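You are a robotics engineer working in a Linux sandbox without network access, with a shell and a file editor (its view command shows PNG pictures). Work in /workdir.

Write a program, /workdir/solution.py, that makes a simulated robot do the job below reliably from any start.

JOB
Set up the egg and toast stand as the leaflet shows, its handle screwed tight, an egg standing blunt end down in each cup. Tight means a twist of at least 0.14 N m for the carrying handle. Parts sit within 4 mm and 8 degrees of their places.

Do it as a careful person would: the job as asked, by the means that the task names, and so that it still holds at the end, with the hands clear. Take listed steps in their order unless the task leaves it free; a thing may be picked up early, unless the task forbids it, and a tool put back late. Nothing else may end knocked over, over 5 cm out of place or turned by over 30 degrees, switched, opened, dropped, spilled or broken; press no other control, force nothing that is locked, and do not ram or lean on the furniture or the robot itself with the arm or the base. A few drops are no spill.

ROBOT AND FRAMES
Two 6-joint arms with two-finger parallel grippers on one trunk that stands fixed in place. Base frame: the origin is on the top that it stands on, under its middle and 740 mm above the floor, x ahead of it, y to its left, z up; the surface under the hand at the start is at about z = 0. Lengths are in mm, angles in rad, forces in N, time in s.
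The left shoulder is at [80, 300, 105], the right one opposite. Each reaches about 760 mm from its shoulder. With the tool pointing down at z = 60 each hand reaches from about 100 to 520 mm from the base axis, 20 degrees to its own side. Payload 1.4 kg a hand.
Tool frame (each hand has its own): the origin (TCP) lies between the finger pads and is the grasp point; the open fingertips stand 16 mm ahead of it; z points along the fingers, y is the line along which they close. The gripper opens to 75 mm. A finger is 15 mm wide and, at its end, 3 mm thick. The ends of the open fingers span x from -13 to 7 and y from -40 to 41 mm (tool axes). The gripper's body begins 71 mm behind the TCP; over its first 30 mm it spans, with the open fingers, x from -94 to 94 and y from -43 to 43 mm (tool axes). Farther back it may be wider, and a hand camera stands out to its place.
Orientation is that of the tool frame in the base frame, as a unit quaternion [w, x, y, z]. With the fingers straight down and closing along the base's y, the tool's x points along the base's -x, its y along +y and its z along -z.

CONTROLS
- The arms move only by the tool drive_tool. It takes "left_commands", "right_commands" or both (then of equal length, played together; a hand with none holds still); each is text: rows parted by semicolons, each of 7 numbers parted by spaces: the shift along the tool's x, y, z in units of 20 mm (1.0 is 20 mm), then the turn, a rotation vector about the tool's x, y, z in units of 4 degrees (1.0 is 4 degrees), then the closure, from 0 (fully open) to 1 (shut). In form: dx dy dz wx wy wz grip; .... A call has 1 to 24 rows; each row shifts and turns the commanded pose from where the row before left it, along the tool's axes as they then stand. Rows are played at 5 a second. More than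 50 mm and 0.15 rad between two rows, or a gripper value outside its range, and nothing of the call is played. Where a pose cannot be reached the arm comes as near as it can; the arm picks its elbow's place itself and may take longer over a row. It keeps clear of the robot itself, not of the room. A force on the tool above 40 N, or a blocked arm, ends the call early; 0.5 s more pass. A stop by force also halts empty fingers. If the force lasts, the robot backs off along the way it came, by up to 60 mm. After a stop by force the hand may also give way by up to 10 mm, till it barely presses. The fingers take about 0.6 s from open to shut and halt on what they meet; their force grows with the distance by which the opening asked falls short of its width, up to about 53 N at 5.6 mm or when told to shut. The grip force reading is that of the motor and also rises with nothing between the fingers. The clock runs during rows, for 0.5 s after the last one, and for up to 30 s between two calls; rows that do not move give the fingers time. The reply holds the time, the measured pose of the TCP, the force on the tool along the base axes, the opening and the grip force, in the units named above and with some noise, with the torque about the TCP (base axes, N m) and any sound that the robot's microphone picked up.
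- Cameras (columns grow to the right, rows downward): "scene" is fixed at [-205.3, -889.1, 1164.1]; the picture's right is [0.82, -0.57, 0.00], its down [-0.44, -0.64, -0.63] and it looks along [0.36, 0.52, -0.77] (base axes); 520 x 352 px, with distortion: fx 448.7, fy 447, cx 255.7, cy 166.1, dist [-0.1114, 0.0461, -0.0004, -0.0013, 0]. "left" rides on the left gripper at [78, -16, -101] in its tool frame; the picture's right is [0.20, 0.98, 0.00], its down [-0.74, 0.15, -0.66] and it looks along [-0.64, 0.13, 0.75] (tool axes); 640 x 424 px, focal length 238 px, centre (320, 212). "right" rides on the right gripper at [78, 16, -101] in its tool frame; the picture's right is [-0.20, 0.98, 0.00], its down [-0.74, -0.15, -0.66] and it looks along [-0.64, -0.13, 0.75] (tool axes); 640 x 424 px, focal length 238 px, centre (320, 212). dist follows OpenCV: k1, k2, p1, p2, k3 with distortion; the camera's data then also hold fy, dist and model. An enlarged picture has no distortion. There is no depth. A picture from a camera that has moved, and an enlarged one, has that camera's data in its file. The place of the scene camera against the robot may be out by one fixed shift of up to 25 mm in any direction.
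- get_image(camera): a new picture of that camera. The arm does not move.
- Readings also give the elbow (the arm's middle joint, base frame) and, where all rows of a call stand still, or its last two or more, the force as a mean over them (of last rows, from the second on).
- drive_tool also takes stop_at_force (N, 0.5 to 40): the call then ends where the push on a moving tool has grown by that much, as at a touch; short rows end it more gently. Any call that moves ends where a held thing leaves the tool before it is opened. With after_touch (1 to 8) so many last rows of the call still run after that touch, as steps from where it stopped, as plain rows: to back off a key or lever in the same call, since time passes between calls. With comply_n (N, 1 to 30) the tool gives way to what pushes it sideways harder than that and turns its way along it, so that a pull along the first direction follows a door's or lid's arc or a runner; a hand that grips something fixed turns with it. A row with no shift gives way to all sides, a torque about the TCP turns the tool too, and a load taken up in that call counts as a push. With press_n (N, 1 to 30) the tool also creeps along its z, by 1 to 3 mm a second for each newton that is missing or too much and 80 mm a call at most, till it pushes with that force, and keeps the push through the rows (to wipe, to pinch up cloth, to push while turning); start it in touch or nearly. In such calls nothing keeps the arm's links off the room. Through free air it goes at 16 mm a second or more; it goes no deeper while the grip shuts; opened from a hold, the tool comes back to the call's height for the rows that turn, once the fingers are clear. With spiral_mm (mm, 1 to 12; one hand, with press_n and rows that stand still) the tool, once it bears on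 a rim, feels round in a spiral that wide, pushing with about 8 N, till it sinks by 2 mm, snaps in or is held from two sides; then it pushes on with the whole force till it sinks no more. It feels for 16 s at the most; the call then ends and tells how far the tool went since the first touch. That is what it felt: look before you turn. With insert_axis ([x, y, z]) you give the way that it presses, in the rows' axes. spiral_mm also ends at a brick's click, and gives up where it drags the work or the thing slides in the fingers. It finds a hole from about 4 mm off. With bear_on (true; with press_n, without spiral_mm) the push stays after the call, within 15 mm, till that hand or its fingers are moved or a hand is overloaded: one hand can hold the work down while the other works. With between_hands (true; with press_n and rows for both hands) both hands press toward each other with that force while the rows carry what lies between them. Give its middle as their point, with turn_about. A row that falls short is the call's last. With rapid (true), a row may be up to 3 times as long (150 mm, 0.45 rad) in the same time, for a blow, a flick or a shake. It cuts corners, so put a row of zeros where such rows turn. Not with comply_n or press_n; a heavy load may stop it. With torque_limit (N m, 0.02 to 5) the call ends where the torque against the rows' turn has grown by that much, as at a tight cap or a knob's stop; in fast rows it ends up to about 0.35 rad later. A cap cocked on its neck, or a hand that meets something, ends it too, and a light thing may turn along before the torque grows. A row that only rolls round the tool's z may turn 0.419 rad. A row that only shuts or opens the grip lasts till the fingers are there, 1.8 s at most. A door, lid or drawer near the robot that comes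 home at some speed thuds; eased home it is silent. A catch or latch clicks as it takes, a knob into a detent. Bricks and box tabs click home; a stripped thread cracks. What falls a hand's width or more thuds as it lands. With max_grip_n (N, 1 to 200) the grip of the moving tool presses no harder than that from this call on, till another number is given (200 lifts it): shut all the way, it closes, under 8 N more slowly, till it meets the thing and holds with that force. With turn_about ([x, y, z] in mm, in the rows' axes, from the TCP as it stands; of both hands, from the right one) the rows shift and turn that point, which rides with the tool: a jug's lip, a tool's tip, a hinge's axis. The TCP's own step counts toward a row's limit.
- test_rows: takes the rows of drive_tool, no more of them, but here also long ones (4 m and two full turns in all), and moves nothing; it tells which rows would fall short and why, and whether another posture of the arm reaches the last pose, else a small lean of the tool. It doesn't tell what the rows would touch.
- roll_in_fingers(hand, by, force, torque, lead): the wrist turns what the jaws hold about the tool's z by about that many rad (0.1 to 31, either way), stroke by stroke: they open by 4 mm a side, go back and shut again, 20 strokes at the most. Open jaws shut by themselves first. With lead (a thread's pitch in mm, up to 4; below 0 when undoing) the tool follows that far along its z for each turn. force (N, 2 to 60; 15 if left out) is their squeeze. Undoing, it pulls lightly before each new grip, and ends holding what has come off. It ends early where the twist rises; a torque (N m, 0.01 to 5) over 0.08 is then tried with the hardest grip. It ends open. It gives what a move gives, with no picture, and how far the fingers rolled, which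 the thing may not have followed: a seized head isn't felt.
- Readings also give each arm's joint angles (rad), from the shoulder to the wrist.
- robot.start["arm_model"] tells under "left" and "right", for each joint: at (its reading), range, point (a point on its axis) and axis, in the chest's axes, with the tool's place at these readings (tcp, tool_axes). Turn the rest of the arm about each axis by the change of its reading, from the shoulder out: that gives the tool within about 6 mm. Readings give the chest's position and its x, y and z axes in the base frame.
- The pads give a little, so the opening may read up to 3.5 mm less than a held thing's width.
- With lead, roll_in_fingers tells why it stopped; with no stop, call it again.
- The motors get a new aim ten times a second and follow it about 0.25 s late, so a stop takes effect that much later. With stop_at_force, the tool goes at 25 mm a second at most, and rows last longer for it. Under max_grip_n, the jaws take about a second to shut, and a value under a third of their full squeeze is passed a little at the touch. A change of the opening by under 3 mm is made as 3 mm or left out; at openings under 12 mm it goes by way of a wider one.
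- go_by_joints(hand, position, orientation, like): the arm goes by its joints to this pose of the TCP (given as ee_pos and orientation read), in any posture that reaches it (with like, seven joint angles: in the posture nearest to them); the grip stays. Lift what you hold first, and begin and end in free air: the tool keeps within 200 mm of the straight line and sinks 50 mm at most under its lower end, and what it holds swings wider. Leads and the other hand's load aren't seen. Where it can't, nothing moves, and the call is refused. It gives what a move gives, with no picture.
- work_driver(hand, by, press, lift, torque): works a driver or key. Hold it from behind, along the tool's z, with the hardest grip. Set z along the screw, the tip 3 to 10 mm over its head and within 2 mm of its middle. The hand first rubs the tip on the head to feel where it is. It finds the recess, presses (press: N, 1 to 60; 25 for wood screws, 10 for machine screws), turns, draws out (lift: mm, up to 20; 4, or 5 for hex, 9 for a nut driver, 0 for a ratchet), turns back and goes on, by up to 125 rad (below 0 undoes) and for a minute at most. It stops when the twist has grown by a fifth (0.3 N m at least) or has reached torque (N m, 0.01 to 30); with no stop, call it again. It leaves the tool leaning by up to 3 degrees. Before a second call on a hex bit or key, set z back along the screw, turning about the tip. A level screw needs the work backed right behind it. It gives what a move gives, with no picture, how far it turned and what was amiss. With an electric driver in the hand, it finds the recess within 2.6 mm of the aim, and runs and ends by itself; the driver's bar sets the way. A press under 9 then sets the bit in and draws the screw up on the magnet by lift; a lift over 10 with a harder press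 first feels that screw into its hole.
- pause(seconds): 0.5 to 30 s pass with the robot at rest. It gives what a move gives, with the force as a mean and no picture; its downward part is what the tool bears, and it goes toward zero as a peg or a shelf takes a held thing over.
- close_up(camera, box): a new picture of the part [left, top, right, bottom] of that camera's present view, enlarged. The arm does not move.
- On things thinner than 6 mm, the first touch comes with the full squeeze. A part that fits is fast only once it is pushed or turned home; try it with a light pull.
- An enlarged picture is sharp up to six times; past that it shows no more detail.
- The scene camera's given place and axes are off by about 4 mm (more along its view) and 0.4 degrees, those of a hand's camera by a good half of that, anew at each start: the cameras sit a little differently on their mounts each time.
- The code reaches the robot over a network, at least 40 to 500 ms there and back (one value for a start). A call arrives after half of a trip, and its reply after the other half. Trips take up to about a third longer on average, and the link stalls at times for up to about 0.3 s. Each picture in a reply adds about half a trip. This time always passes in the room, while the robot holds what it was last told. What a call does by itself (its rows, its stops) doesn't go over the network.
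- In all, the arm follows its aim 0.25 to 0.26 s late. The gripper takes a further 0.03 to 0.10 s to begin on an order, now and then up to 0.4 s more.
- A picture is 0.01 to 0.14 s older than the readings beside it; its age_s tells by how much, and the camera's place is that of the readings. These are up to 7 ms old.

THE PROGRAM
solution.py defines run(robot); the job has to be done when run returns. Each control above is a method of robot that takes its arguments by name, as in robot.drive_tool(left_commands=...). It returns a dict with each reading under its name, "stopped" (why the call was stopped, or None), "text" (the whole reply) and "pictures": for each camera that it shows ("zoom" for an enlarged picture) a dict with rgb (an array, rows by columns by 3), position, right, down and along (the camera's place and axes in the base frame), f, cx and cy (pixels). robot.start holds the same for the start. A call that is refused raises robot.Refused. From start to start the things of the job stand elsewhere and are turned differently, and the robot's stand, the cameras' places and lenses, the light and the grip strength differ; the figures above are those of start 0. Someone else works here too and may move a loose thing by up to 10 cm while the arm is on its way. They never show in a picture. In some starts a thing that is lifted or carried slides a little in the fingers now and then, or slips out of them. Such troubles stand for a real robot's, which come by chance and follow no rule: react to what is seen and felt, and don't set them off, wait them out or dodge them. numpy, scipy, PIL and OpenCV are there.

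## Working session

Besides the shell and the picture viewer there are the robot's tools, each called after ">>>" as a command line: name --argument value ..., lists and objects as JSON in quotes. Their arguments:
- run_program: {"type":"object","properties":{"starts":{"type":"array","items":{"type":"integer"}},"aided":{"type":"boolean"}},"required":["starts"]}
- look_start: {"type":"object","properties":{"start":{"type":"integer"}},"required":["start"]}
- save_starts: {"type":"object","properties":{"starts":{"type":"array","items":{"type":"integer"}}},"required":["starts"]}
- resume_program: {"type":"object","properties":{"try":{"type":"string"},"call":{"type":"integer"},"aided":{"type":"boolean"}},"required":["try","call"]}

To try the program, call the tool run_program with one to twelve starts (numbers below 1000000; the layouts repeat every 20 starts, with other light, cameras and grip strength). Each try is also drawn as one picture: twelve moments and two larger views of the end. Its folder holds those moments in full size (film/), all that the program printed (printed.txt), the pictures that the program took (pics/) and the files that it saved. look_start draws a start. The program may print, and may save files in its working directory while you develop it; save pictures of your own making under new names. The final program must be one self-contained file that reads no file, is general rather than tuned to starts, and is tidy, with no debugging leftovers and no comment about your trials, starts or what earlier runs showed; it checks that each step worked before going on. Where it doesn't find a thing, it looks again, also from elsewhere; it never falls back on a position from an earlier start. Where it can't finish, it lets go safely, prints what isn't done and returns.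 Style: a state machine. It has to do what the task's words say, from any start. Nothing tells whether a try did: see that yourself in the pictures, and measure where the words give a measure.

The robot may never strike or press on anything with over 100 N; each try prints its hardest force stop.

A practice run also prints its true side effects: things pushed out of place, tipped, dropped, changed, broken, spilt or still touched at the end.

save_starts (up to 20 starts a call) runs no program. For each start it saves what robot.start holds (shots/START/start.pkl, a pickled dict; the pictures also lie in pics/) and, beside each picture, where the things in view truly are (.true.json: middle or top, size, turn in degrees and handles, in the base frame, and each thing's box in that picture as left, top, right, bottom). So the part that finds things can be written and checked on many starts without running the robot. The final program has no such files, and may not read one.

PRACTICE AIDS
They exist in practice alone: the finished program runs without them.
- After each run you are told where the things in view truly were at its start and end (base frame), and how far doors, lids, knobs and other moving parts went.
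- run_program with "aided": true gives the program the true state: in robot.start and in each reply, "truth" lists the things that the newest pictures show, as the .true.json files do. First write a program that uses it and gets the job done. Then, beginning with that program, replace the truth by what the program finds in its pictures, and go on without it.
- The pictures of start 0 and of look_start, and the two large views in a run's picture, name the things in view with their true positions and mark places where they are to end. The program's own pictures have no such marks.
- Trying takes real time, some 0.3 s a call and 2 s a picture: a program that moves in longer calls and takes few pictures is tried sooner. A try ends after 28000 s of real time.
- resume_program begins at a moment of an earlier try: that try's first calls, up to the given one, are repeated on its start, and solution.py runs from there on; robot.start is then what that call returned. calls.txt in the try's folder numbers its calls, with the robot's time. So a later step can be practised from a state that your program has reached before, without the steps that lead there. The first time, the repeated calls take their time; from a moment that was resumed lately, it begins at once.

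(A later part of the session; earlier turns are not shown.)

```bash
cd /workdir && cat src/1_geometry.py src/2_shapes.py
```

```text
"""Sets up the egg and toast stand in the leaflet's order: handle, hoops, salt pot, cups, eggs, spoons.

Lengths are in mm and angles in rad. Poses are 4x4 matrices in the robot's base frame.
"""
import copy
import math
from dataclasses import dataclass

import cv2
import numpy as np
from scipy import ndimage
from scipy.spatial import ConvexHull
from scipy.spatial.transform import Rotation

# ---------------------------------------------------------------- poses

DEG = math.pi / 180
X, Y, Z = np.eye(3)


def unit(v):
    return v / np.maximum(np.linalg.norm(v, axis=-1, keepdims=True), 1e-9)


def length(v):
    return np.linalg.norm(v, axis=-1)


def wrap(angle, period=2 * math.pi):
    return (angle + period / 2) % period - period / 2


def shift(p):
    p = np.asarray(p, float)
    T = np.tile(np.eye(4), p.shape[:-1] + (1, 1))
    T[..., :3, 3] = p
    return T


def turn(axis, angle=1.0):
    w = np.asarray(angle, float)[..., None] * axis
    T = np.tile(np.eye(4), w.shape[:-1] + (1, 1))
    T[..., :3, :3] = Rotation.from_rotvec(w.reshape(-1, 3)).as_matrix().reshape(w.shape[:-1] + (3, 3))
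    return T


def inverse(T):
    return np.linalg.inv(T)


def apply(T, points):
    """Moves one point or rows of points by one pose or by a stack of poses."""
    points = np.asarray(points, float)
    if points.ndim == 1:
        return T[..., :3, :3] @ points + T[..., :3, 3]
    return points @ np.swapaxes(T[..., :3, :3], -1, -2) + T[..., None, :3, 3]


def twist(x):
    """The pose of a shift x[:3] and a rotation vector x[3:]."""
    T = turn(x[..., 3:])
    T[..., :3, 3] = x[..., :3]
    return T


def untwist(T):
    return np.concatenate([T[..., :3, 3], Rotation.from_matrix(T[..., :3, :3]).as_rotvec()], -1)


def raised(T, height):
    return shift(np.asarray(height, float)[..., None] * Z) @ T


def turned_about(T, point, axis, angle=1.0):
    return shift(point) @ turn(axis, angle) @ shift(-np.asarray(point, float)) @ T


def standing(x, y, z, yaw=0.0):
    return shift([x, y, z]) @ turn(Z, yaw)


def yaw_of(T):
    return math.atan2(T[1, 0] - T[0, 1], T[0, 0] + T[1, 1])


def tilt_of(T):
    return math.acos(min(1.0, max(-1.0, T[2, 2])))


def bearing(v):
    return math.atan2(v[1], v[0])


def spread(shifts, turns, frame=None):
    """The covariance of a twist, from standard deviations along and about the axes of a frame."""
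    cov = np.diag(np.r_[np.broadcast_to(shifts, 3), np.broadcast_to(turns, 3)] ** 2.0)
    if frame is None:
        return cov
    R, p = frame[:3, :3], frame[:3, 3]
    A = np.block([[R, np.cross(p, R.T).T], [np.zeros((3, 3)), R]])
    return A @ cov @ A.T


# ---------------------------------------------------------------- arm kinematics
# Joints: yaw, shoulder, elbow, wrist pitch, wrist side swing, roll.

SIDE = {"left": 1.0, "right": -1.0}
OTHER = {"left": "right", "right": "left"}
ARM_FOOT = {hand: np.array([60.0, 300 * side, 105.0]) for hand, side in SIDE.items()}
JOINT_MIN = np.array([-2.58, -1.535, 0.42, -1.535, -1.535, -2.059])
JOINT_MAX = np.array([2.58, 2.059, 3.054, 1.535, 1.535, 2.059])
SHOULDER, UPPER_ARM, WRIST = 20.0, 264.0, 74.0
FOREARM = np.array([-60.0, 0, 245.0])
HAND = np.array([44.0, 0, 166.3])
POINT_DOWN = np.diag([-1.0, 1, -1, 1])


def arm_frames(hand, q):
    """The frames of shoulder, elbow, wrist pitch, wrist swing and tool."""
    shoulder = shift(ARM_FOOT[hand]) @ turn(Z, q[..., 0]) @ shift(SHOULDER * X) @ turn(Y, q[..., 1])
    elbow = shoulder @ shift(UPPER_ARM * Z) @ turn(Y, q[..., 2])
    pitch = elbow @ shift(FOREARM) @ turn(Y, q[..., 3])
    swing = pitch @ shift(WRIST * Z) @ turn(X, q[..., 4])
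    return shoulder, elbow, pitch, swing, swing @ turn(Z, q[..., 5]) @ shift(HAND)


def forward(hand, q):
    return arm_frames(hand, q)[-1]


def backward(hand, T):
    """The joint angles of one tool pose or many; NaN where the arm is too short."""
    w = apply(T, -HAND) - ARM_FOOT[hand]
    yaw = np.arctan2(w[..., 1], w[..., 0])
    R = turn(Z, -yaw) @ T
    swing = -np.arcsin(np.clip(R[..., 1, 2], -1, 1))
    slope = np.arctan2(R[..., 0, 2], R[..., 2, 2]) % (2 * math.pi)
    roll = np.arctan2(R[..., 1, 0], R[..., 1, 1])
    r = np.hypot(w[..., 0], w[..., 1]) - SHOULDER - WRIST * np.sin(slope)
    z = w[..., 2] - WRIST * np.cos(slope)
    fore = length(FOREARM)
    c = (r * r + z * z - UPPER_ARM ** 2 - fore ** 2) / (2 * UPPER_ARM * fore)
    bend = np.arccos(np.where(abs(c) <= 1, c, np.nan))
    shoulder = np.arctan2(r, z) - np.arctan2(fore * np.sin(bend), UPPER_ARM + fore * c)
    elbow = bend - math.atan2(FOREARM[0], FOREARM[2])
    return np.stack([yaw, shoulder, elbow, slope - shoulder - elbow, swing, roll], -1)


def joint_room(q):
    """How far the nearest joint is from its end; negative where the pose is out of reach."""
    return np.nan_to_num(np.minimum(q - JOINT_MIN, JOINT_MAX - q).min(-1), nan=-1.0)


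def pointing(azimuth, tilt, roll=0.0):
    """The tool pointing down, tilted toward an azimuth; without roll its camera is on the low side."""
    return turn(Z, azimuth) @ turn(Y, -np.asarray(tilt, float)) @ POINT_DOWN @ turn(Z, roll)


def grid(*axes):
    return [a.ravel() for a in np.meshgrid(*axes, indexing="ij")]


# ---------------------------------------------------------------- shapes
# A part's frame has its origin under its middle and z along its axis; hoops and spoon bowls lie in x-z.


def ring(radius, z, count=48, centre=(0, 0)):
    a = np.arange(count) * 2 * math.pi / count
    return np.stack([centre[0] + radius * np.cos(a), centre[1] + radius * np.sin(a), np.full(count, float(z))], 1)


def lathe(*profile, count=48):
    return np.vstack([ring(radius, z, count) for z, radius in profile])


def balls(points, radius):
    points = np.asarray(points, float).reshape(-1, 3)
    return np.column_stack([points, np.broadcast_to(radius, len(points))])


def box(xs, ys, zs):
    return np.stack(grid(xs, ys, zs), 1).astype(float)


def polygon(points):
    """The indices of the convex outline of flat points, counterclockwise."""
    return cv2.convexHull(points.astype(np.float32), returnPoints=False)[:, 0]


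class Shape:
    """Something to look for: convex pieces and sharp lines, with balls that stand for it in collision tests.

    The contrasts tell how the tones change outward over a line and over a piece's outline; zero means anyhow.
    """

    def __init__(self, pieces, lines=None, bulk=None, contrasts=((0, 0, 0), (0, 0, 0)), spacing=2.5, roughness=0.1):
        self.pieces, self.bulk, self.contrasts, self.spacing = pieces, bulk, np.array(contrasts, float), spacing
        self.lines = lines if lines is not None else (np.zeros((0, 3)), np.zeros((0, 3)))
        self.roughness = spread(roughness, roughness / 150)
        points = np.vstack(self.pieces)
        self.corners = box(*np.stack([points.min(0), points.max(0)], 1))
        self.middle = self.corners.mean(0)
        self.lowest = -np.inf

    def above(self, height):
        """The same shape with all below a height sunk out of sight."""
        shape = copy.copy(self)
        shape.lowest = height
        return shape

    def edges(self, eye):
        """Points on the edges that an eye in the shape's frame sees, lines first, and the edges' directions there."""
        along = unit(self.middle - eye)
        across = unit(np.cross(along, X if abs(along[0]) < 0.8 else Y))
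        axes = np.stack([across, np.cross(along, across), along], 1)

        def flat(points):
            seen = (points - eye) @ axes
            return 1000 * seen[:, :2] / seen[:, 2:]

        outlines = [piece[polygon(flat(piece))] for piece in self.pieces]
        outlines.sort(key=lambda outline: length(outline.mean(0) - eye))
        points, directions = [self.lines[0]], [self.lines[1]]
        for i, outline in enumerate(outlines):
            loop = np.vstack([outline, outline[:1]])
            run = np.r_[0, np.cumsum(length(np.diff(flat(loop), axis=0)))] * length(self.middle - eye) / 1000
            at = np.arange(0.5, run[-1] - 0.5, self.spacing)
            before, here, after = (np.stack([np.interp(at + d, run, c) for c in loop.T], 1) for d in (-0.5, 0, 0.5))
            seen = np.ones(len(at), bool)
            for nearer in outlines[:i]:
                corners = flat(nearer)
                sides, to = np.roll(corners, -1, 0) - corners, flat(here)[:, None] - corners
                seen &= (sides[:, 0] * to[..., 1] - sides[:, 1] * to[..., 0] < -length(sides)).any(1)
            points.append(here[seen])
            directions.append(unit(before - after)[seen])
        return np.vstack(points), np.vstack(directions)


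class Wire(Shape):
    """A round wire along a path, with flat ends."""

    def __init__(self, path, radius):
        self.path, self.radius = path, radius
        self.run = unit(np.gradient(path, axis=0))
        puff = radius * np.vstack([np.eye(3), -np.eye(3)])
        pieces = [(path[i:i + 7, None] + puff).reshape(-1, 3) for i in range(0, len(path) - 1, 6)]
        super().__init__(pieces, bulk=balls(path[1:-1], radius))

    def edges(self, eye):
        path, run = self.path[1:-1], self.run[1:-1]
        side = self.radius * unit(np.cross(run, path - eye))
        points, directions = [path + side, path - side], [run, run]
        for end in self.path[[0, -1]]:
            facing = unit((eye - end) * [1, 1, 0]) * np.sign(eye[2] - end[2])
            outward = apply(turn(Z, np.linspace(-0.7, 0.7, 7)), facing)
            points.append(end + 0.72 * self.radius * outward)
            directions.append(np.cross(Z, outward))
        return np.vstack(points), np.vstack(directions)


def circles(*specs):
    """Lines along level circles, each given as x, y, z, radius."""
    counts = [int(12 + 1.3 * spec[3]) for spec in specs]
    points = [ring(radius, z, n, (x, y)) for (x, y, z, radius), n in zip(specs, counts)]
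    return np.vstack(points), np.vstack([np.cross(Z, ring(1, 0, n)) for n in counts])


def slab(half, bottom, top, corner):
    return np.vstack([ring(corner, z, 16, (half - corner) * quarter) for quarter in QUARTERS for z in (bottom, top)])


def hoop_path():
    leg = np.array([[30.0, 0, z] for z in np.linspace(0, 52.5, 19)[:-1]])
    a = np.linspace(0, math.pi, 33)
    arch = np.stack([30 * np.cos(a), 0 * a, 52.5 + 30 * np.sin(a)], 1)
    return np.vstack([leg, arch, leg[::-1] * [-1, 1, 1]])


def egg_profile():
    a = np.linspace(0, math.pi / 2, 12)
    return [*zip(23 - 23.5 * np.cos(a[2:]), 21 * np.sin(a[2:])), *zip(23 + 31.5 * np.sin(a), 21 * np.cos(a))]


def spoon_bowl():
    a = np.linspace(0, math.pi, 21)
    return lathe(*zip(87 - 18 * np.cos(a), 12 * np.sin(a)), count=32) * [1, 0.2, 1]


# The base's frame lies in the middle of its top, a tray's under its middle. The rack is the tray with sockets.
BASE_TOP, HOLE_DEPTH, STUD_HEIGHT = 24.0, 18.0, 10.0
TRAY_FLOOR, TRAY_RIM, SOCKET_DEPTH = 4.0, 9.0, 14.0
BASE_HALF, TRAY_HALF = np.array([123.0, 76.0]), np.array([154.5, 139.7])
QUARTERS = [(1, 1), (1, -1), (-1, 1), (-1, -1)]
CUP_HOLES = [(93 * a, 40 * b, 0, 15.5) for a, b in QUARTERS]
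SPOON_HOLES = [(38 * a, 59 * b, 0, 5) for a, b in QUARTERS]
HOOP_HOLES = [[(x, y, 0, 3) for y in (30, -30)] for x in (-48, -25, 25, 48)]
SALT_HOLE = (0, -54, 0, 14.5)
RACK_HOOPS = [standing(77.5, y, TRAY_FLOOR) for y in (-42.5, 2.5, 47.5, 92.5)]
RACK_SPOONS = [standing(-95.5, y, TRAY_FLOOR, math.pi / 2) for y in (-92.5, -32.5, 27.5, 87.5)]


def base_shape(holes):
    return Shape([slab(BASE_HALF, -HOLE_DEPTH, 0, 25)], circles(*holes) if holes else None,
                 contrasts=((0.9, 0.4, 0), (0, 0, 0)), spacing=10)


TRAY = Shape([slab(TRAY_HALF, 0, TRAY_RIM, 12)], contrasts=((0, 0, 0), (0.3, 0.9, 0)), spacing=6, roughness=1.0)
HOOP = Wire(hoop_path(), 2.5)
HANDLE = Shape([lathe((0, 11), (12, 11)), lathe((12, 5), (80, 5)), lathe((80, 9), (85, 14), (107, 14), (115, 8.5))],
               circles((0, 0, 12, 11)),
               bulk=np.vstack([balls(lathe((2, 9), (10, 9), (87, 12), (96, 12), (106, 12), (113, 7), count=14), 2),
                               balls(lathe(*[(z, 0) for z in range(16, 84, 6)], count=1), 5.5)]))
SALT = Shape([lathe((0, 13.5), (0.5, 14), (52, 14), (58, 8))],
             bulk=balls(lathe((2, 12), (18, 12), (34, 12), (50, 12), (56, 6), count=12), 2))
CUP = Shape([lathe((0, 14.3), (0.7, 15), (20, 15)), lathe((20, 15), (28, 22.5), (42, 22.5))], circles((0, 0, 42, 19)),
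            bulk=np.vstack([balls(lathe((2, 13), count=12), 2), balls(lathe((30, 20.5), (40, 20.5), count=20), 2)]))
EGG = Shape([lathe(*egg_profile())], bulk=balls([[0, 0, 21.5], [0, 0, 29], [0, 0, 38]], [21.3, 20.5, 16.7]))
SPOON = Shape([lathe((0, 3.8), (0.7, 4.5), (59, 4.5), (60, 3.5), count=24), spoon_bowl()], spacing=1.8,
              bulk=np.vstack([balls(lathe(*[(z, 0) for z in range(4, 70, 6)], count=1), 4.5),
                              balls(ring(1, 0, 16)[:, [0, 2, 1]] * [10, 0, 16] + 87 * Z, 2.2)]))

# The gripper in the tool's frame; a finger's y counts outward from its pad.
FULL_GAP = 75.0
FINGER = [np.array([[x, y, z] for z, back, thick in part for x in (8, back) for y in (0, thick)], float)
          for part in ([(16, -4, 3.5), (0, -18, 7), (-20, -37, 11.5)],
                       [(-20, -37, 11.5), (-40, -63, 18)],
                       [(-40, -63, 18), (-54, -96, 24), (-80, -96, 24)])]
PALM = box((-96, 8), (-44, 44), (-64, -112))
CAMERA_PLACE = {hand: np.array([87, -16 * side, -113]) for hand, side in SIDE.items()}
GRIPPER_BODY = {hand: [PALM, lathe((-90, 31), (-200, 31), count=8) - 44 * X, box((-15, 80), (-18, 18), (-112, -131)),
                       apply(shift(place) @ turn(Y, -0.7), box((-13, 13), (-14, 14), (-13, 13)))]
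                for hand, place in CAMERA_PLACE.items()}
POLE = balls([[0, 0, z] for z in range(20, 500, 60)], 45)


def finger_pieces(gap):
    return [(piece + Y * gap / 2) * [1, side, 1] for piece in FINGER for side in (1, -1)]


def placed(T, bulk):
    """Moves balls by one pose or by a stack of poses."""
    centres = apply(T, bulk[:, :3])
    return np.concatenate([centres, np.broadcast_to(bulk[:, 3:], centres.shape[:-1] + (1,))], -1)


def arm_bulk(hand, q):
    """Balls for an arm's foot and upper arm, for its forearm and wrist, and for its gripper."""
    shoulder, elbow, _, swing, tool = arm_frames(hand, q)
    foot = np.broadcast_to(shift(ARM_FOOT[hand]), tool.shape)
    gripper = balls([[-44, 0, -125], [-20, 0, -80], [-68, 0, -80], [-25, 0, -35], [0, 0, -5], CAMERA_PLACE[hand]],
                    [45, 62, 62, 52, 42, 22])
    return (np.concatenate([placed(foot, balls([[0, 0, -70], [0, 0, 0]], 55)),
                            placed(shoulder, balls(np.linspace(60 * Z, UPPER_ARM * Z, 4), 48))], -2),
            np.concatenate([placed(elbow, balls(np.linspace([-50, 0, 50], FOREARM, 4), 44)),
                            placed(swing, balls([[0, 0, 0], [-60, 0, 0]], 45))], -2),
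            placed(tool, gripper))
```

```bash
cd /workdir && cat src/3_vision.py src/4_calibration.py
```

```text
# ---------------------------------------------------------------- vision

SLANTS = 12
RANDOM = np.random.default_rng(0)


def tones(rgb):
    """Brightness, red against green and green against blue, on a scale that changes little with the light."""
    r, g, b = np.moveaxis(np.log(rgb.astype(np.float32) + 40), -1, 0)
    return np.stack([(r + g + b) / 3, 1.5 * (r - g), 1.2 * (g - b)], -1)


def edge_maps(image):
    """For each slant of an edge, how clearly (0 to 1) each pixel of a picture in tones shows one."""
    smooth = cv2.GaussianBlur(image, (0, 0), 1.0)
    gx, gy = cv2.Sobel(smooth, -1, 1, 0, scale=0.125), cv2.Sobel(smooth, -1, 0, 1, scale=0.125)
    xx, xy, yy = ((a * b).sum(-1) for a, b in ((gx, gx), (gx, gy), (gy, gy)))
    power = xx + yy + 1e-9
    clear = power / (power + 0.018 ** 2)
    cos, sin = (xx - yy) / power, 2 * xy / power
    slants = np.arange(SLANTS) * 2 * math.pi / SLANTS
    return np.stack([clear * np.maximum(cos * math.cos(a) + sin * math.sin(a), 0) ** 3 for a in slants])


def slant_of(normals):
    return np.round(np.arctan2(normals[:, 1], normals[:, 0]) * SLANTS / math.pi).astype(int) % SLANTS


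def widened(maps, radius):
    kernel = np.ones((2 * radius + 1,) * 2, np.uint8)
    return np.stack([cv2.blur(cv2.dilate(m, kernel), (radius | 1,) * 2) for m in maps])


def sample(image, uv):
    return cv2.remap(image, uv[..., 0].astype(np.float32), uv[..., 1].astype(np.float32), cv2.INTER_LINEAR,
                     borderMode=cv2.BORDER_REPLICATE)


def camera_pose(picture):
    T = shift(picture["position"])
    u, _, v = np.linalg.svd(np.array([picture["right"], picture["down"], picture["along"]], float).T)
    T[:3, :3] = u @ v
    return T


class View:
    """A picture with its lens, the pose of its camera and a record of what hides what in it."""

    def __init__(self, camera, picture):
        self.camera, self.rgb = camera, np.asarray(picture["rgb"])
        self.tones = tones(self.rgb)
        self.size = np.array(self.rgb.shape[1::-1])
        self.focal = np.array([picture["f"], picture.get("fy", picture["f"])], float)
        self.centre = np.array([picture["cx"], picture["cy"]]) - 0.5
        self.distortion = picture.get("dist")
        self.reported = self.pose = camera_pose(picture)
        self.q, self.arms, self.gripper, self.maps = None, [], [], {}
        self.hide([])

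    def pixels(self, seen):
        """The pixels of points in the camera's own frame."""
        xy = np.clip(seen[..., :2] / np.maximum(seen[..., 2:], 1.0), -8, 8)
        if self.distortion is not None:
            k1, k2, p1, p2, k3 = self.distortion
            x, y = xy[..., 0], xy[..., 1]
            r = np.minimum(x * x + y * y, 1.2)
            gain = 1 + r * (k1 + r * (k2 + r * k3))
            xy = np.stack([x * gain + 2 * p1 * x * y + p2 * (r + 2 * x * x),
                           y * gain + 2 * p2 * x * y + p1 * (r + 2 * y * y)], -1)
        return xy * self.focal + self.centre

    def project(self, points):
        return self.pixels(apply(inverse(self.pose), points))

    def hide(self, pieces):
        """Notes what the arms and some more convex pieces hide; the camera's own gripper hides all that it covers."""
        self.screen = np.full(self.rgb.shape[:2], np.inf, np.float32)
        to_camera = inverse(self.pose)
        pieces = [apply(to_camera, piece) for piece in pieces + self.arms]
        layers = [(length(piece).min(), piece) for piece in pieces] + [(0.0, piece) for piece in self.gripper]
        for depth, piece in sorted(layers, key=lambda layer: -layer[0]):
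            seen = piece[piece[:, 2] > 8]
            if len(seen) > 2:
                outline = cv2.convexHull(np.round(self.pixels(seen)).astype(np.int32))
                fringe = 3 + int(self.focal[0] * (1.5 / depth if depth else 0.025))
                cv2.fillConvexPoly(self.screen, outline, depth)
                cv2.polylines(self.screen, [outline], True, depth, min(fringe, 60))

    def shows(self, points):
        seen = apply(inverse(self.pose), points)
        uv = np.round(self.pixels(seen)).astype(int)
        inside = (uv >= 4).all(-1) & (uv < self.size - 4).all(-1) & (seen[..., 2] > 20)
        uv = np.clip(uv, 0, self.size - 1)
        return inside & (length(seen) < self.screen[uv[..., 1], uv[..., 0]])

    def edge_maps(self, radius):
        if radius not in self.maps:
            self.maps[radius] = widened(self.edge_maps(0), radius) if radius else edge_maps(self.tones)
        return self.maps[radius]

    def colour(self, points):
        """The median tones at those of the points that the picture shows, or None."""
        points = points[self.shows(points)]
        return np.median(sample(self.tones, self.project(points)[None])[0], 0) if len(points) else None


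class Outline:
    """The visible edges of a shape at a pose in a view, and how they move with a twist of that pose."""

    def __init__(self, shape, pose, view):
        M = inverse(view.pose) @ pose
        points, directions = shape.edges(inverse(M)[:3, 3])
        bare = points[:, 2] >= shape.lowest
        shown = bare & view.shows(apply(pose, points))
        self.view, self.share = view, shown.sum() / max(bare.sum(), 1)
        self.contrasts = shape.contrasts[(np.flatnonzero(shown) >= len(shape.lines[0])).astype(int), None]
        self.points = points = points[shown]
        self.uv = view.pixels(apply(M, points))
        run = unit(view.pixels(apply(M, points + 0.05 * directions[shown])) - self.uv)
        self.normals = np.stack([-run[:, 1], run[:, 0]], 1)
        steps = np.repeat([0.01, 1e-4], 3)
        moved = view.pixels(apply(M @ twist(np.diag(steps)), points))
        self.flow = np.moveaxis((moved - self.uv) / steps[:, None, None], 0, -1)
        self.slope = np.einsum("nij,ni->nj", self.flow, self.normals)

    def scores(self, twists, radius):
        """How well the picture's edges, widened by a radius, agree with the outline after each twist."""
        every = slice(None, None, 1 + len(self.uv) // 120)
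        flow, slants = self.flow[every].astype(np.float32), slant_of(self.normals[every])
        u, v = (np.clip(twists.astype(np.float32) @ flow[:, k].T + (self.uv[every, k] + 0.5).astype(np.float32),
                        0, self.view.size[k] - 1).astype(np.int32) for k in (0, 1))
        return self.view.edge_maps(radius)[slants, v, u].mean(1)

    def crossings(self, reach):
        """For each point the offsets along its normal at which the picture has edges, and how clear these are."""
        steps = np.arange(-reach - 2, reach + 2.1, 0.5)
        line = self.uv[:, None] + steps[:, None] * self.normals[:, None]
        side = (self.normals[:, ::-1] * [1, -1])[:, None]
        left, middle, right = (sample(self.view.tones, line + k * side) for k in (-1, 0, 1))
        change = 2 * ndimage.gaussian_filter1d((left + middle + right) / 3, 1.4, axis=1, order=1, mode="nearest")
        aslant = length(ndimage.gaussian_filter1d(right - left, 2.0, axis=1, mode="nearest")) / 2
        strength = np.where(self.contrasts.any(-1), np.maximum((change * self.contrasts).sum(-1), 0), length(change))
        a, b, c = strength[:, 2:-4], strength[:, 3:-3], strength[:, 4:-2]
        peak = (b > a) & (b >= c) & (b > 1.5 * aslant[:, 3:-3])
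        offsets = steps[3:-3] + 0.25 * np.clip((a - c) / np.minimum(a - 2 * b + c, -1e-9), -1, 1)
        relative = b / np.maximum(b.max(1, keepdims=True), 1e-6)
        return offsets, peak * relative * b * b / (b * b + 0.015 ** 2)


class Fit:
    """A pose found in pictures: its twist from the guess, its covariance, and the share of edges that bear it out."""

    def __init__(self, shape, guess, x, prior, information, supports, counts):
        self.shape, self.pose, self.x = shape, guess @ twist(x), x
        self.cov, self.information = np.linalg.inv(information), information - prior
        self.supports, self.counts = np.array(supports), np.array(counts)
        self.count = int(self.counts.sum())
        self.support = float(self.supports @ self.counts / max(self.count, 1))


def search(shape, views, guess, cov, tries=6000):
    """The twist of a guess, within its covariance, at which the shape's outline roughly meets the pictures' edges."""
    outlines = [o for o in (Outline(shape, guess, view) for view in views) if len(o.uv) >= 12]
    if not outlines:
        return np.zeros(6)
    root = np.linalg.cholesky(cov)
    blurs = [math.sqrt(((o.slope @ root) ** 2).sum(1).mean()) for o in outlines]
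    stiffness = sum((o.slope @ root).T @ (o.slope @ root) / len(o.uv) for o in outlines) / len(outlines)
    weights = np.array([o.share for o in outlines]) / sum(o.share for o in outlines)
    draws = RANDOM.normal(size=(tries, 6)) * RANDOM.uniform(0.3, 1.5, (tries, 1))
    draws[0] = 0
    for level in (1.0, 0.6, 0.35, 0.2, 0.1):
        radii = [int(np.clip(round(level * min(blur / 3, 8)), 1, 8)) for blur in blurs]
        score = sum(w * o.scores(draws @ root.T, r) for w, o, r in zip(weights, outlines, radii))
        best = draws[np.argsort(0.004 * (draws ** 2).sum(1) - score)[:60]]
        step = np.linalg.cholesky(np.linalg.inv(4 * np.eye(6) + stiffness / (0.5 * max(radii)) ** 2))
        draws = np.vstack([best, np.repeat(best, 30, 0) + RANDOM.normal(size=(1800, 6)) @ step.T])
    return root @ best[0]


def refine(shape, views, guess, cov, x=None):
    """Fits a shape to the edges in the views, starting from a twist x of a guess with the given covariance."""
    x = search(shape, views, guess, cov) if x is None else x
    prior = information = np.linalg.inv(cov)
    supports, counts = [0.0] * len(views), [0] * len(views)
    for slack in (3.0, 1.8, 1.1, 0.7):
        outlines = [Outline(shape, guess @ twist(x), view) for view in views]
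        found = [(i, o, *o.crossings(math.ceil(2 * slack))) for i, o in enumerate(outlines) if len(o.uv) >= 8]
        step = np.zeros(6)
        for _ in range(4):
            information, pull = prior.copy(), -prior @ x
            for i, outline, offsets, clarity in found:
                misses = offsets - (outline.slope @ step)[:, None]
                weights = clarity / (1 + (misses / slack) ** 2) ** 2
                pick = np.arange(len(misses)), weights.argmax(1)
                weight = weights[pick] * min(1.0, 80 / len(misses)) / (0.8 * slack) ** 2
                information += outline.slope.T @ (weight[:, None] * outline.slope)
                pull += outline.slope.T @ (weight * offsets[pick])
                supports[i] = ((abs(misses[pick]) < 1.2) & (clarity[pick] > 0.25)).mean()
                counts[i] = len(misses)
            step = np.linalg.solve(information, pull)
        x = x + step
    return Fit(shape, guess, x, prior, information, supports, counts)


def scan(shape, view, attitudes, area, cell=1.5, tile=150.0, keep=6):
    """Slides a shape, in each of the attitudes, over an area (x0, x1, y0, y1) and gives the likeliest poses."""
    eye = view.pose[:3, 3]
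    level = float(np.mean([apply(T, shape.middle)[2] for T in attitudes]))
    rim = int((length(shape.corners - shape.middle).max() + 60) / cell)
    xs, ys = (np.arange(low - rim * cell, high + rim * cell, cell) for low, high in (area[:2], area[2:]))
    ground = np.stack([*np.meshgrid(xs, ys), np.full((len(ys), len(xs)), level)], -1)
    shown = view.shows(ground)
    shrink = view.focal[0] * cell / length(ground[len(ys) // 2, len(xs) // 2] - eye)
    image = cv2.GaussianBlur(view.tones, (0, 0), max(0.3, 0.4 * shrink))
    maps = np.where(shown, widened(edge_maps(sample(image, view.project(ground))), 1), np.float32(0.25))
    span, found = int(tile / cell), []
    for j, i in zip(*grid(np.arange(rim, len(ys) - rim, span), np.arange(rim, len(xs) - rim, span))):
        rows, columns = min(span, len(ys) - rim - j), min(span, len(xs) - rim - i)
        if not shown[j:j + rows, i:i + columns].any():
            continue
        middle = ground[j + rows // 2, i + columns // 2]
        for attitude in attitudes:
            pose = shift((middle - apply(attitude, shape.middle)) * [1, 1, 0]) @ attitude
            points, directions = shape.edges(apply(inverse(pose), eye))
            every = slice(None, None, 1 + len(points) // 150)
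            rays = [apply(pose, p[every]) - eye for p in (points, points + 0.1 * directions)]
            here, ahead = ((eye + r * (level - eye[2]) / np.minimum(r[:, 2:], -1) - middle)[:, :2] for r in rays)
            cells = np.clip(np.round(here / cell).astype(int), -rim, rim)
            score = np.zeros((rows, columns), np.float32)
            for (u, v), slant in zip(cells + [i, j], slant_of((ahead - here)[:, ::-1] * [-1, 1])):
                score += maps[slant, v:v + rows, u:u + columns]
            for _ in range(3):
                v, u = np.unravel_index(score.argmax(), score.shape)
                found.append((score[v, u] / len(cells), shift(ground[j + v, i + u] - middle) @ pose))
                cv2.circle(score, (int(u), int(v)), int(20 / cell), 0, -1)
    chosen = []
    for score, pose in sorted(found, key=lambda item: -item[0]):
        if all(length(apply(pose, shape.middle) - apply(T, shape.middle)) > 15
               or np.trace(T[:3, :3].T @ pose[:3, :3]) < 2 for _, T in chosen):
            chosen.append((score, pose))
            if len(chosen) == keep:
                break
    return chosen


# ---------------------------------------------------------------- calibration

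REST = np.array([0.0, 0.45, 1.3, 1.39, 0.0, 0.0])
ARM_ERRORS = [0.012, 0.02, 0.02, 0.05, 0.035, 0.035] + [3.0] * 3
ARM_PLAY = np.array([0.003, 0.003, 0.003, 0.004, 0.002, 0.002] + [1.0] * 3)
PLAY_RANGE = np.array([0.012, 0.3, 0.3, 0.3, 0.02, 0.02])
MOUNT_ERRORS = [2.5] * 3 + [0.005] * 3
UNKNOWNS = {"left": [*ARM_ERRORS, *ARM_PLAY, *MOUNT_ERRORS], "right": [*ARM_ERRORS, *ARM_PLAY, *MOUNT_ERRORS],
            "scene": [12.0] * 3 + [0.007] * 3, "base": [1.0] * 3, "rack": [1.0] * 3, "tray": [1.0] * 3}
LEVELS = {"base": BASE_TOP, "rack": 0.0, "tray": 0.0}


class Calibration:
    """A Kalman filter for the errors of arms and cameras and for the places of the landmarks: base, rack and tray.

    An arm has lasting errors and passing play, both in its joints and its position, and an error in its camera's mount.
    """

    def __init__(self):
        ends = np.cumsum([len(spreads) for spreads in UNKNOWNS.values()])
        self.slots = {name: np.arange(end - len(UNKNOWNS[name]), end) for name, end in zip(UNKNOWNS, ends)}
        self.state = np.zeros(ends[-1])
        self.cov = np.diag(np.concatenate(list(UNKNOWNS.values())) ** 2)

    def values(self, name, state=None):
        return (self.state if state is None else state)[..., self.slots[name]]

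    def arm_errors(self, hand, state=None):
        x = self.values(hand, state)
        at_rest = (forward(hand, REST + x[..., :6]) - forward(hand, REST))[..., :3, 3]
        return x[..., :6] + x[..., 9:15], x[..., 6:9] + x[..., 15:18] - at_rest

    def tool(self, hand, q, state=None):
        """Where the tool truly is when the joints read q."""
        offsets, position = self.arm_errors(hand, state)
        return shift(position) @ forward(hand, q + offsets)

    def joints(self, hand, T):
        """What the joints read when the tool truly is at T."""
        offsets, position = self.arm_errors(hand)
        return backward(hand, shift(-position) @ T) - offsets

    def camera(self, view, state=None):
        x = self.values(view.camera, state)
        if view.camera == "scene":
            return view.reported @ twist(x)
        mount = inverse(forward(view.camera, view.q)) @ view.reported
        return self.tool(view.camera, view.q, state) @ mount @ twist(x[..., 18:])

    def landmark(self, name, state=None):
        x = self.values(name, state)
        return shift(x * [1, 1, 0] + LEVELS[name] * Z) @ turn(Z, x[..., 2])

    def put(self, name, pose):
        """Begins anew with a landmark, at a pose that is only roughly known."""
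        slots = self.slots[name]
        self.state[slots] = pose[0, 3], pose[1, 3], yaw_of(pose)
        self.cov[slots, :] = self.cov[:, slots] = 0
        self.loosen(name, 60, 0.1)

    def loosen(self, name, distance, angle):
        slots = self.slots[name]
        self.cov[slots, slots] += np.array([distance, distance, angle]) ** 2

    def moved(self, hand, travel):
        """Forgets as much of an arm's play as its joints' travel may have changed."""
        slots, keep = self.slots[hand][9:18], np.ones(len(self.state))
        keep[slots] = np.exp(-np.r_[travel / PLAY_RANGE, [travel.max() / 0.3] * 3])
        self.state *= keep
        self.cov *= np.outer(keep, keep)
        self.cov[slots, slots] += (1 - keep[slots] ** 2) * ARM_PLAY ** 2

    def sighting(self, view, name, state):
        """A landmark's pose in a camera's frame, and its twist for a change of each unknown."""
        states = np.vstack([state, state + 1e-5 * np.eye(len(state))])
        seen = inverse(self.camera(view, states)) @ self.landmark(name, states)
        return seen[0], untwist(inverse(seen[0]) @ seen[1:]).T / 1e-5

    def doubt(self, view, name):
        """The covariance of a landmark's pose as a view should show it."""
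        H = self.sighting(view, name, self.state)[1]
        return H @ self.cov @ H.T + spread(0.1, 0.0005)

    def learn(self, view, name, fit):
        """Takes in the fit of a landmark in one view."""
        measured, state = inverse(view.pose) @ fit.pose, self.state
        for _ in range(3):
            expected, H = self.sighting(view, name, state)
            doubt = H @ self.cov @ H.T + fit.shape.roughness
            gain = self.cov @ H.T @ np.linalg.solve(np.eye(6) + fit.information @ doubt, fit.information)
            state = self.state + gain @ (untwist(inverse(expected) @ measured) + H @ (state - self.state))
        cov = self.cov - gain @ H @ self.cov
        self.state, self.cov = state, (cov + cov.T) / 2
        view.pose = self.camera(view)
```

```bash
cd /workdir && cat src/5_world.py src/6_motion.py
```

```text
# ---------------------------------------------------------------- what the robot knows


class Setback(Exception):
    """A step did not turn out as planned."""


class Grasps:
    """Poses of the tool in a part's frame that all give the same width between the pads, each with a cost.

    The pads meet one of some points a depth ahead of the TCP, and the tool tilts by some degrees toward an azimuth.
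    """

    def __init__(self, width, points, depth, tilts, best_tilt, azimuth=0.0):
        points = np.reshape(points, (-1, 3))
        index, tilt = grid(np.arange(len(points)), tilts)
        self.width = width
        self.poses = shift(points[index]) @ pointing(azimuth, tilt * DEG) @ shift(-depth * Z)
        self.costs = abs(tilt - best_tilt) / 30 + abs(points[index, 0]) / 40


@dataclass(eq=False)
class Kind:
    """One sort of part and how to handle it."""
    name: str
    shape: Shape
    tones: tuple        # the least and the most of its two colour tones, if it has a colour of its own
    grasps: list
    turns: int          # in how many equal turns about its axis it looks the same
    squeeze: float
    entry: float        # how far it sinks from the mouth of its seat

    def symmetries(self):
        return turn(Z, np.arange(self.turns) * 2 * math.pi / self.turns)


ROUND = 24
KINDS = {kind.name: kind for kind in [
    Kind("handle", HANDLE, ((0.25, 0.05), (0.95, 0.65)), [Grasps(27.2, 98 * Z, 5, range(0, 41, 5), 5)], ROUND, 200, 10),
    Kind("hoop", HOOP, None, [Grasps(4.2, HOOP.path[22:47:3], 8, range(-8, 53, 4), 0),
                              Grasps(64.2, 45 * Z, 4, range(0, 56, 4), 0, math.pi / 2)], 2, 200, HOLE_DEPTH),
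    Kind("salt pot", SALT, ((-0.2, -0.15), (0.22, 0.3)), [Grasps(27.4, 45 * Z, 6, range(-10, 41, 10), 10)], ROUND, 25, HOLE_DEPTH),
    Kind("cup", CUP, ((-1.2, -0.7), (-0.12, -0.03)), [Grasps(44.5, 35 * Z, 6, range(0, 33, 8), 8)], ROUND, 20, HOLE_DEPTH),
    Kind("egg", EGG, ((0.1, 0.15), (0.8, 0.65)), [Grasps(40.5, 25 * Z, 8, range(0, 25, 8), 8)], ROUND, 9, 13),
    Kind("spoon", SPOON, None, [Grasps(4.0, 87 * Z, 5, range(0, 56, 5), 15)], 2, 200, HOLE_DEPTH)]}


@dataclass(eq=False)
class Part:
    """A part with its pose in the frame of what holds it: the table, the rack, the base or a hand."""
    kind: Kind
    frame: str
    pose: np.ndarray
    doubt: np.ndarray = None
    width: float = None


@dataclass(eq=False)
class Seat:
    """A place on the base that the leaflet fills with a part."""
    kind: Kind
    pose: np.ndarray
    holes: list
    part: Part = None
    tries: int = 0
    done: bool = False


def leaflet():
    """The seats in the leaflet's order."""
    def sunk(name, holes, yaw=0.0):
        return Seat(KINDS[name], standing(*np.mean(holes, 0)[:2], -HOLE_DEPTH, yaw), holes)

    return ([Seat(KINDS["handle"], np.eye(4), [])] + [sunk("hoop", pair, math.pi / 2) for pair in HOOP_HOLES]
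            + [sunk("salt pot", [SALT_HOLE])] + [sunk("cup", [hole]) for hole in CUP_HOLES]
            + [Seat(KINDS["egg"], standing(x, y, 11), []) for x, y, _, _ in CUP_HOLES]
            + [sunk("spoon", [hole]) for hole in SPOON_HOLES])


class Arm:
    """An arm as its motors know it: the angles that it was told, those that it reads, and why they differ.

    A joint comes to rest short of its command by a sag and, against its last motion, by a drag. Both are learnt.
    """

    def __init__(self, hand, start):
        self.hand, self.closure = hand, 0.0
        self.read(start)
        self.told = self.q
        self.mount = inverse(forward(hand, self.q)) @ camera_pose(start["pictures"][hand])
        self.lag = np.column_stack([np.zeros(6), [0.005, 0.009, 0.009, 0.011, 0.01, 0.007]])
        self.lag_cov = np.tile(np.diag([0.008, 0.005]) ** 2, (6, 1, 1))

    def read(self, reply):
        w, x, y, z = reply[f"{self.hand}_orientation"]
        self.q = backward(self.hand, twist(np.r_[reply[f"{self.hand}_ee_pos"], Rotation.from_quat([x, y, z, w]).as_rotvec()]))
        self.gap = reply[f"{self.hand}_finger_gap"]
        self.force, self.torque = np.array(reply[f"{self.hand}_force"]), np.array(reply[f"{self.hand}_torque"])

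    def commands(self, path):
        """The commands that take the joints along a path, and each joint's last sense of motion, from -1 to 1."""
        sense, commands = np.zeros(6), []
        for before, q in zip([self.q, *path], path):
            sense = np.clip(sense + (q - before) / 0.0015, -1, 1)
            commands.append(q + self.lag[:, 0] + sense * self.lag[:, 1])
        return np.clip(commands, JOINT_MIN - 0.03, JOINT_MAX + 0.03), sense

    def learn_lag(self, sense, travel):
        self.lag_cov += np.diag([0.004, 0.001]) ** 2 * min(1.0, 0.02 + travel)
        for j in np.flatnonzero(abs(sense) == 1):
            h, cov = np.array([1, sense[j]]), self.lag_cov[j]
            gain = cov @ h / (h @ cov @ h + 0.0025 ** 2)
            self.lag[j] += gain * np.clip(self.told[j] - self.q[j] - h @ self.lag[j], -0.015, 0.015)
            self.lag_cov[j] = cov - np.outer(gain, h @ cov)


class World:
    """Where the arms, the landmarks and the parts are believed to be."""

    def __init__(self, start):
        self.calibration = Calibration()
        self.arms = {hand: Arm(hand, start) for hand in SIDE}
        self.landmarks, self.parts, self.seats = set(), [], leaflet()
        self.surveyed = False

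    def frame(self, name):
        if name in SIDE:
            return self.calibration.tool(name, self.arms[name].q)
        return self.calibration.landmark(name) if name in LEVELS else np.eye(4)

    def pose(self, part):
        return self.frame(part.frame) @ part.pose

    def attach(self, part, frame):
        part.frame, part.pose = frame, inverse(self.frame(frame)) @ self.pose(part)

    def held(self, hand):
        return next((part for part in self.parts if part.frame == hand), None)

    def forget(self, part):
        self.vacate(part)
        self.parts.remove(part)

    def vacate(self, part):
        for seat in self.seats:
            if seat.part is part:
                seat.part, seat.done = None, False

    def shape(self, landmark):
        if landmark != "base":
            return TRAY
        return base_shape([hole for seat in self.seats if not seat.part for hole in seat.holes])

    def leaflet_front(self):
        """The leaflet stands behind the trays and leans away from the robot."""
        return max([self.frame(name)[0, 3] + TRAY_HALF[0] + 5 for name in self.landmarks - {"base"}], default=500.0)

    def ground(self, points):
        """The height of what lies under points."""
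        height = np.zeros(points.shape[:-1])
        for name in self.landmarks:
            half, top = (BASE_HALF, BASE_TOP) if name == "base" else (TRAY_HALF, TRAY_FLOOR)
            over = (abs(apply(inverse(self.frame(name)), points)[..., :2]) < half).all(-1)
            height = np.maximum(height, over * top)
        return height

    def sunk(self, part):
        """How much of a part's lower end a socket, a hole or a cup hides."""
        foot = self.pose(part)[:3, 3]
        if part.frame == "rack":
            return SOCKET_DEPTH
        if part.kind.name == "egg" and part.frame == "base":
            return part.kind.entry + 3
        return float(self.ground(foot)) - foot[2] - 1


class Hull:
    """Convex pieces as their face planes, for a cautious measure of distance."""

    def __init__(self, pieces):
        planes = [np.unique(ConvexHull(piece).equations.round(6), axis=0) for piece in pieces]
        self.planes, self.starts = np.vstack(planes), np.cumsum([0] + [len(p) for p in planes[:-1]])

    def distance(self, points):
        return np.maximum.reduceat(points @ self.planes[:, :3].T + self.planes[:, 3], self.starts, axis=1).min(1)


FINGER_HULL = Hull(FINGER)
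BODY_HULL = {hand: Hull(pieces) for hand, pieces in GRIPPER_BODY.items()}
FAR, TALLEST = 40.0, 115.0


def gaps(a, b):
    """The least distance between two sets of balls."""
    apart = length(a[..., :, None, :3] - b[..., None, :, :3]) - a[..., :, None, 3] - b[..., None, :, 3]
    return apart.min((-1, -2), initial=FAR)


class Obstacles:
    """All that one arm must keep clear of."""

    def __init__(self, world, hand, ignoring=(), other_arm=True):
        self.world, self.hand = world, hand
        self.robot = np.vstack([POLE, *arm_bulk(OTHER[hand], world.arms[OTHER[hand]].q)[:3 if other_arm else 0]])
        self.bulk = np.vstack([self.robot] + [placed(world.pose(part), part.kind.shape.bulk) for part in world.parts
                                              if part.frame != hand and part not in ignoring])

    def room_clearance(self, bulk):
        points, radius = bulk[..., :3], bulk[..., 3]
        over = points[..., 2] - (self.world.ground(points) if self.world.surveyed else TALLEST)
        before = 0.87 * (self.world.leaflet_front() + 0.55 * np.minimum(points[..., 2], 260) - points[..., 0])
        return (np.minimum(over, before) - radius).min(-1)

    def gripper_clearance(self, tools, gap):
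        corners = balls(np.vstack(finger_pieces(gap) + GRIPPER_BODY[self.hand]), 0)
        clear = np.minimum(self.room_clearance(placed(tools, corners)), FAR)
        local = apply(inverse(tools), self.bulk[:, :3])
        poses, near = np.nonzero((abs(local - [3, 0, -92]) - self.bulk[:, 3:] < np.array([105, 62, 108]) + FAR).all(-1))
        if len(near):
            points = local[poses, near]
            beside = np.column_stack([points[:, 0], abs(points[:, 1]) - gap / 2, points[:, 2]])
            distance = np.minimum(BODY_HULL[self.hand].distance(points), FINGER_HULL.distance(beside))
            np.minimum.at(clear, poses, distance - self.bulk[near, 3])
        return clear

    def load_clearance(self, loads):
        clear = self.room_clearance(loads)
        for i, load in enumerate(loads):
            middle = load[:, :3].mean(0)
            reach = (length(load[:, :3] - middle) + load[:, 3]).max() + FAR
            clear[i] = min(clear[i], gaps(load, self.bulk[length(self.bulk[:, :3] - middle) - self.bulk[:, 3] < reach]))
        return clear

    def clearance(self, q, gap, load=None):
        """For rows of joint angles, how far the arm, its gripper and the balls of a load are from anything else."""
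        tools = self.world.calibration.tool(self.hand, q)
        upper, fore, gripper = arm_bulk(self.hand, q)
        measures = [self.gripper_clearance(tools, gap), gaps(fore, self.robot), self.room_clearance(fore),
                    gaps(upper, gripper) + 10]
        if load is not None:
            measures.append(self.load_clearance(placed(tools, load)))
        return np.min(measures, axis=0)


# ---------------------------------------------------------------- motion

PARKED = np.array([0.0, -0.35, 1.5, 1.4, 0.0, 0.0])


def lifted(hand, q, rise, pull=0.0):
    """Joint angles that hold the wrist higher and nearer to the arm's foot; the tool tilts where it must."""
    T = raised(forward(hand, q), rise)
    inward = -np.array([math.cos(q[0]), math.sin(q[0]), 0])
    options = backward(hand, shift(np.outer(pull + np.arange(0, 200, 20), inward)) @ T)
    options = options[np.isfinite(options).all(1) & (abs(options[:, 0] - q[0]) < 0.1)]
    return np.clip(options[0], JOINT_MIN, JOINT_MAX) if len(options) else q


def paced(hand, corners, stride, ramp=()):
    """Joint angles along straight lines through corners, about a stride of the tool apart, slower at both ends."""
    dense = np.vstack([np.linspace(a, b, 16) for a, b in zip(corners, corners[1:])])
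    tools = forward(hand, dense)
    steps = untwist(inverse(tools[:-1]) @ tools[1:])
    run = np.r_[0, np.cumsum(np.maximum(length(steps[:, :3]), 320 * length(steps[:, 3:])) / stride + 1e-9)]
    speeds = np.r_[ramp, np.ones(max(math.ceil(run[-1] - 2 * sum(ramp)), 0 if ramp else 1)), ramp[::-1]]
    at = np.cumsum(speeds) / speeds.sum() * run[-1]
    return np.stack([np.interp(at, run, angles) for angles in dense.T], 1)


def route(obstacles, start, goal, gap, load, margin=18.0):
    """The corners of a short way between two sets of joint angles that keeps clear of obstacles."""
    hand = obstacles.hand
    detours = [(0, 0), (35, 0), (75, 0), (125, 0), (60, 80), (130, 130), (190, 40)]
    outs, ins = ([lifted(hand, q, *detour) for detour in detours] for q in (start, goal))
    ways = [[start, a, b, goal] for a in outs for b in ins]
    best = (-np.inf, None)
    for way, q in sorted([(way, paced(hand, way, 12)) for way in ways], key=lambda item: len(item[1])):
        q = np.vstack([start, q])
        clear = obstacles.clearance(q, gap, load)
        gained = 2.5 * np.arange(len(q)) - 2
        spare = (clear - np.minimum(margin, np.minimum(clear[0] + gained, clear[-1] + gained[::-1]))).min()
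        if spare >= 0:
            return way
        best = max(best, (spare, way), key=lambda item: item[0])
    log("tight route", hand, best[0])  # DEV
    if best[0] < -0.7 * margin:
        raise Setback(f"the {hand} arm has no free way")
    return best[1]


class Motion:
    """Moves arms and fingers. Poses are true ones, as far as the calibration knows."""

    def __init__(self, robot, world):
        self.robot, self.world, self.calibration = robot, world, world.calibration

    def take_in(self, reply):
        for hand, arm in self.world.arms.items():
            before = arm.q
            arm.read(reply)
            self.calibration.moved(hand, abs(arm.q - before))

    def relax(self, hand):
        """Tells the arm to be where it is, which also makes its command known again."""
        arm = self.world.arms[hand]
        arm.told = np.clip(arm.q + arm.lag[:, 0], JOINT_MIN, JOINT_MAX)
        T = forward(hand, arm.told)
        x, y, z, w = Rotation.from_matrix(T[:3, :3]).as_quat().tolist()
        try:
            self.take_in(self.robot.go_by_joints(hand=hand, position=T[:3, 3].tolist(), orientation=[w, x, y, z]))
        except self.robot.Refused:
            log("relax refused")  # DEV
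            arm.lag_cov[:, 0, 0] += 0.02 ** 2

    def drive(self, hand, commands, **options):
        """Plays joint commands as rows of the tool."""
        arm, rows = self.world.arms[hand], []
        for before, q in zip([arm.told, *commands], commands):
            step = untwist(inverse(forward(hand, before)) @ forward(hand, q))
            count = 1 + int(max(length(step[:3]) / 48, length(step[3:]) / 0.145))
            tools = forward(hand, np.linspace(before, q, count + 1))
            rows.extend(untwist(inverse(tools[:-1]) @ tools[1:]) / np.repeat([20, 4 * DEG], 3))
        arm.told = commands[-1]
        for chunk in np.array_split(rows, math.ceil(len(rows) / 24)):
            text = ";".join(" ".join(f"{value:.5f}" for value in [*row, arm.closure]) for row in chunk)
            reply = self.robot.drive_tool(**{f"{hand}_commands": text}, **options)
            self.take_in(reply)
            if reply["stopped"] or any("out of reach" in key for key in reply):
                self.relax(hand)
                raise Setback(f"the {hand} arm was stopped: {reply['stopped']}")

    def follow(self, hand, path, free=True):
        """Takes the joints along a path; a move in free air also shows how much they lag."""
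        arm = self.world.arms[hand]
        if joint_room(np.asarray(path)).min() < -0.035:
            raise Setback(f"the {hand} arm does not reach")
        travel = abs(path[-1] - arm.q).max()
        commands, sense = arm.commands(path)
        self.drive(hand, commands)
        if free:
            arm.learn_lag(sense, travel)

    def travel(self, hand, goal, gap=None):
        """Goes round obstacles to a set of joint angles, and brings empty fingers to a gap on the way."""
        arm, part = self.world.arms[hand], self.world.held(hand)
        if joint_room(goal) < -0.03:
            raise Setback(f"the {hand} arm does not reach")
        if gap is not None:
            arm.closure = 1 - gap / FULL_GAP
        elif abs(goal - arm.q).max() < 0.02:
            return
        load = placed(part.pose, part.kind.shape.bulk) if part else None
        way = route(Obstacles(self.world, hand), arm.q, goal, max(arm.gap, gap or 0), load)
        self.follow(hand, paced(hand, way, 38, ramp=(0.25, 0.65)))

    def line(self, hand, start, poses, stride):
        tools = []
        for a, b in zip([start, *poses], poses):
            step = untwist(inverse(a) @ b)
            count = max(1, math.ceil(max(length(step[:3]), 160 * length(step[3:])) / stride))
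            tools.extend(a @ twist(np.outer(np.arange(1, count + 1) / count, step)))
        return self.calibration.joints(hand, np.array(tools))

    def slide(self, hand, *poses, stride=10.0, free=True):
        """Moves the tool along straight lines through poses."""
        self.follow(hand, self.line(hand, self.world.frame(hand), poses, stride), free)

    def rise(self, hand, height, stride=10.0, free=True):
        """Takes the TCP straight up; the tool tilts outward where the wrist is at its end."""
        start = self.world.frame(hand)
        goal = raised(start, height)
        across = unit(np.cross(goal[:3, 3] - ARM_FOOT[hand], Z))
        goals = turned_about(goal, goal[:3, 3], across, np.arange(0, 0.8, 0.01))
        able = joint_room(self.calibration.joints(hand, goals)) > min(0.02, joint_room(self.world.arms[hand].q) - 0.01)
        self.slide(hand, goals[able.argmax()], stride=stride, free=free)

    def settle(self, hand, pose, tolerance=1.2):
        for _ in range(4):
            if length(self.world.frame(hand)[:3, 3] - pose[:3, 3]) <= tolerance:
                return
            self.slide(hand, pose, stride=4)

    def ease(self, hand):
        """Takes the push off whatever the tool touches."""
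        arm = self.world.arms[hand]
        self.drive(hand, [arm.q + arm.lag[:, 0]])

    def open(self, hand, gap):
        arm = self.world.arms[hand]
        arm.closure = 1 - min(gap, FULL_GAP) / FULL_GAP
        self.drive(hand, [arm.told] * 2)

    def close(self, hand, squeeze):
        arm = self.world.arms[hand]
        arm.closure = 1.0
        self.drive(hand, [arm.q + arm.lag[:, 0]] * 3, max_grip_n=squeeze)

    def park(self, hand, yaw=0.0):
        self.travel(hand, PARKED + yaw * np.eye(6)[0])
```

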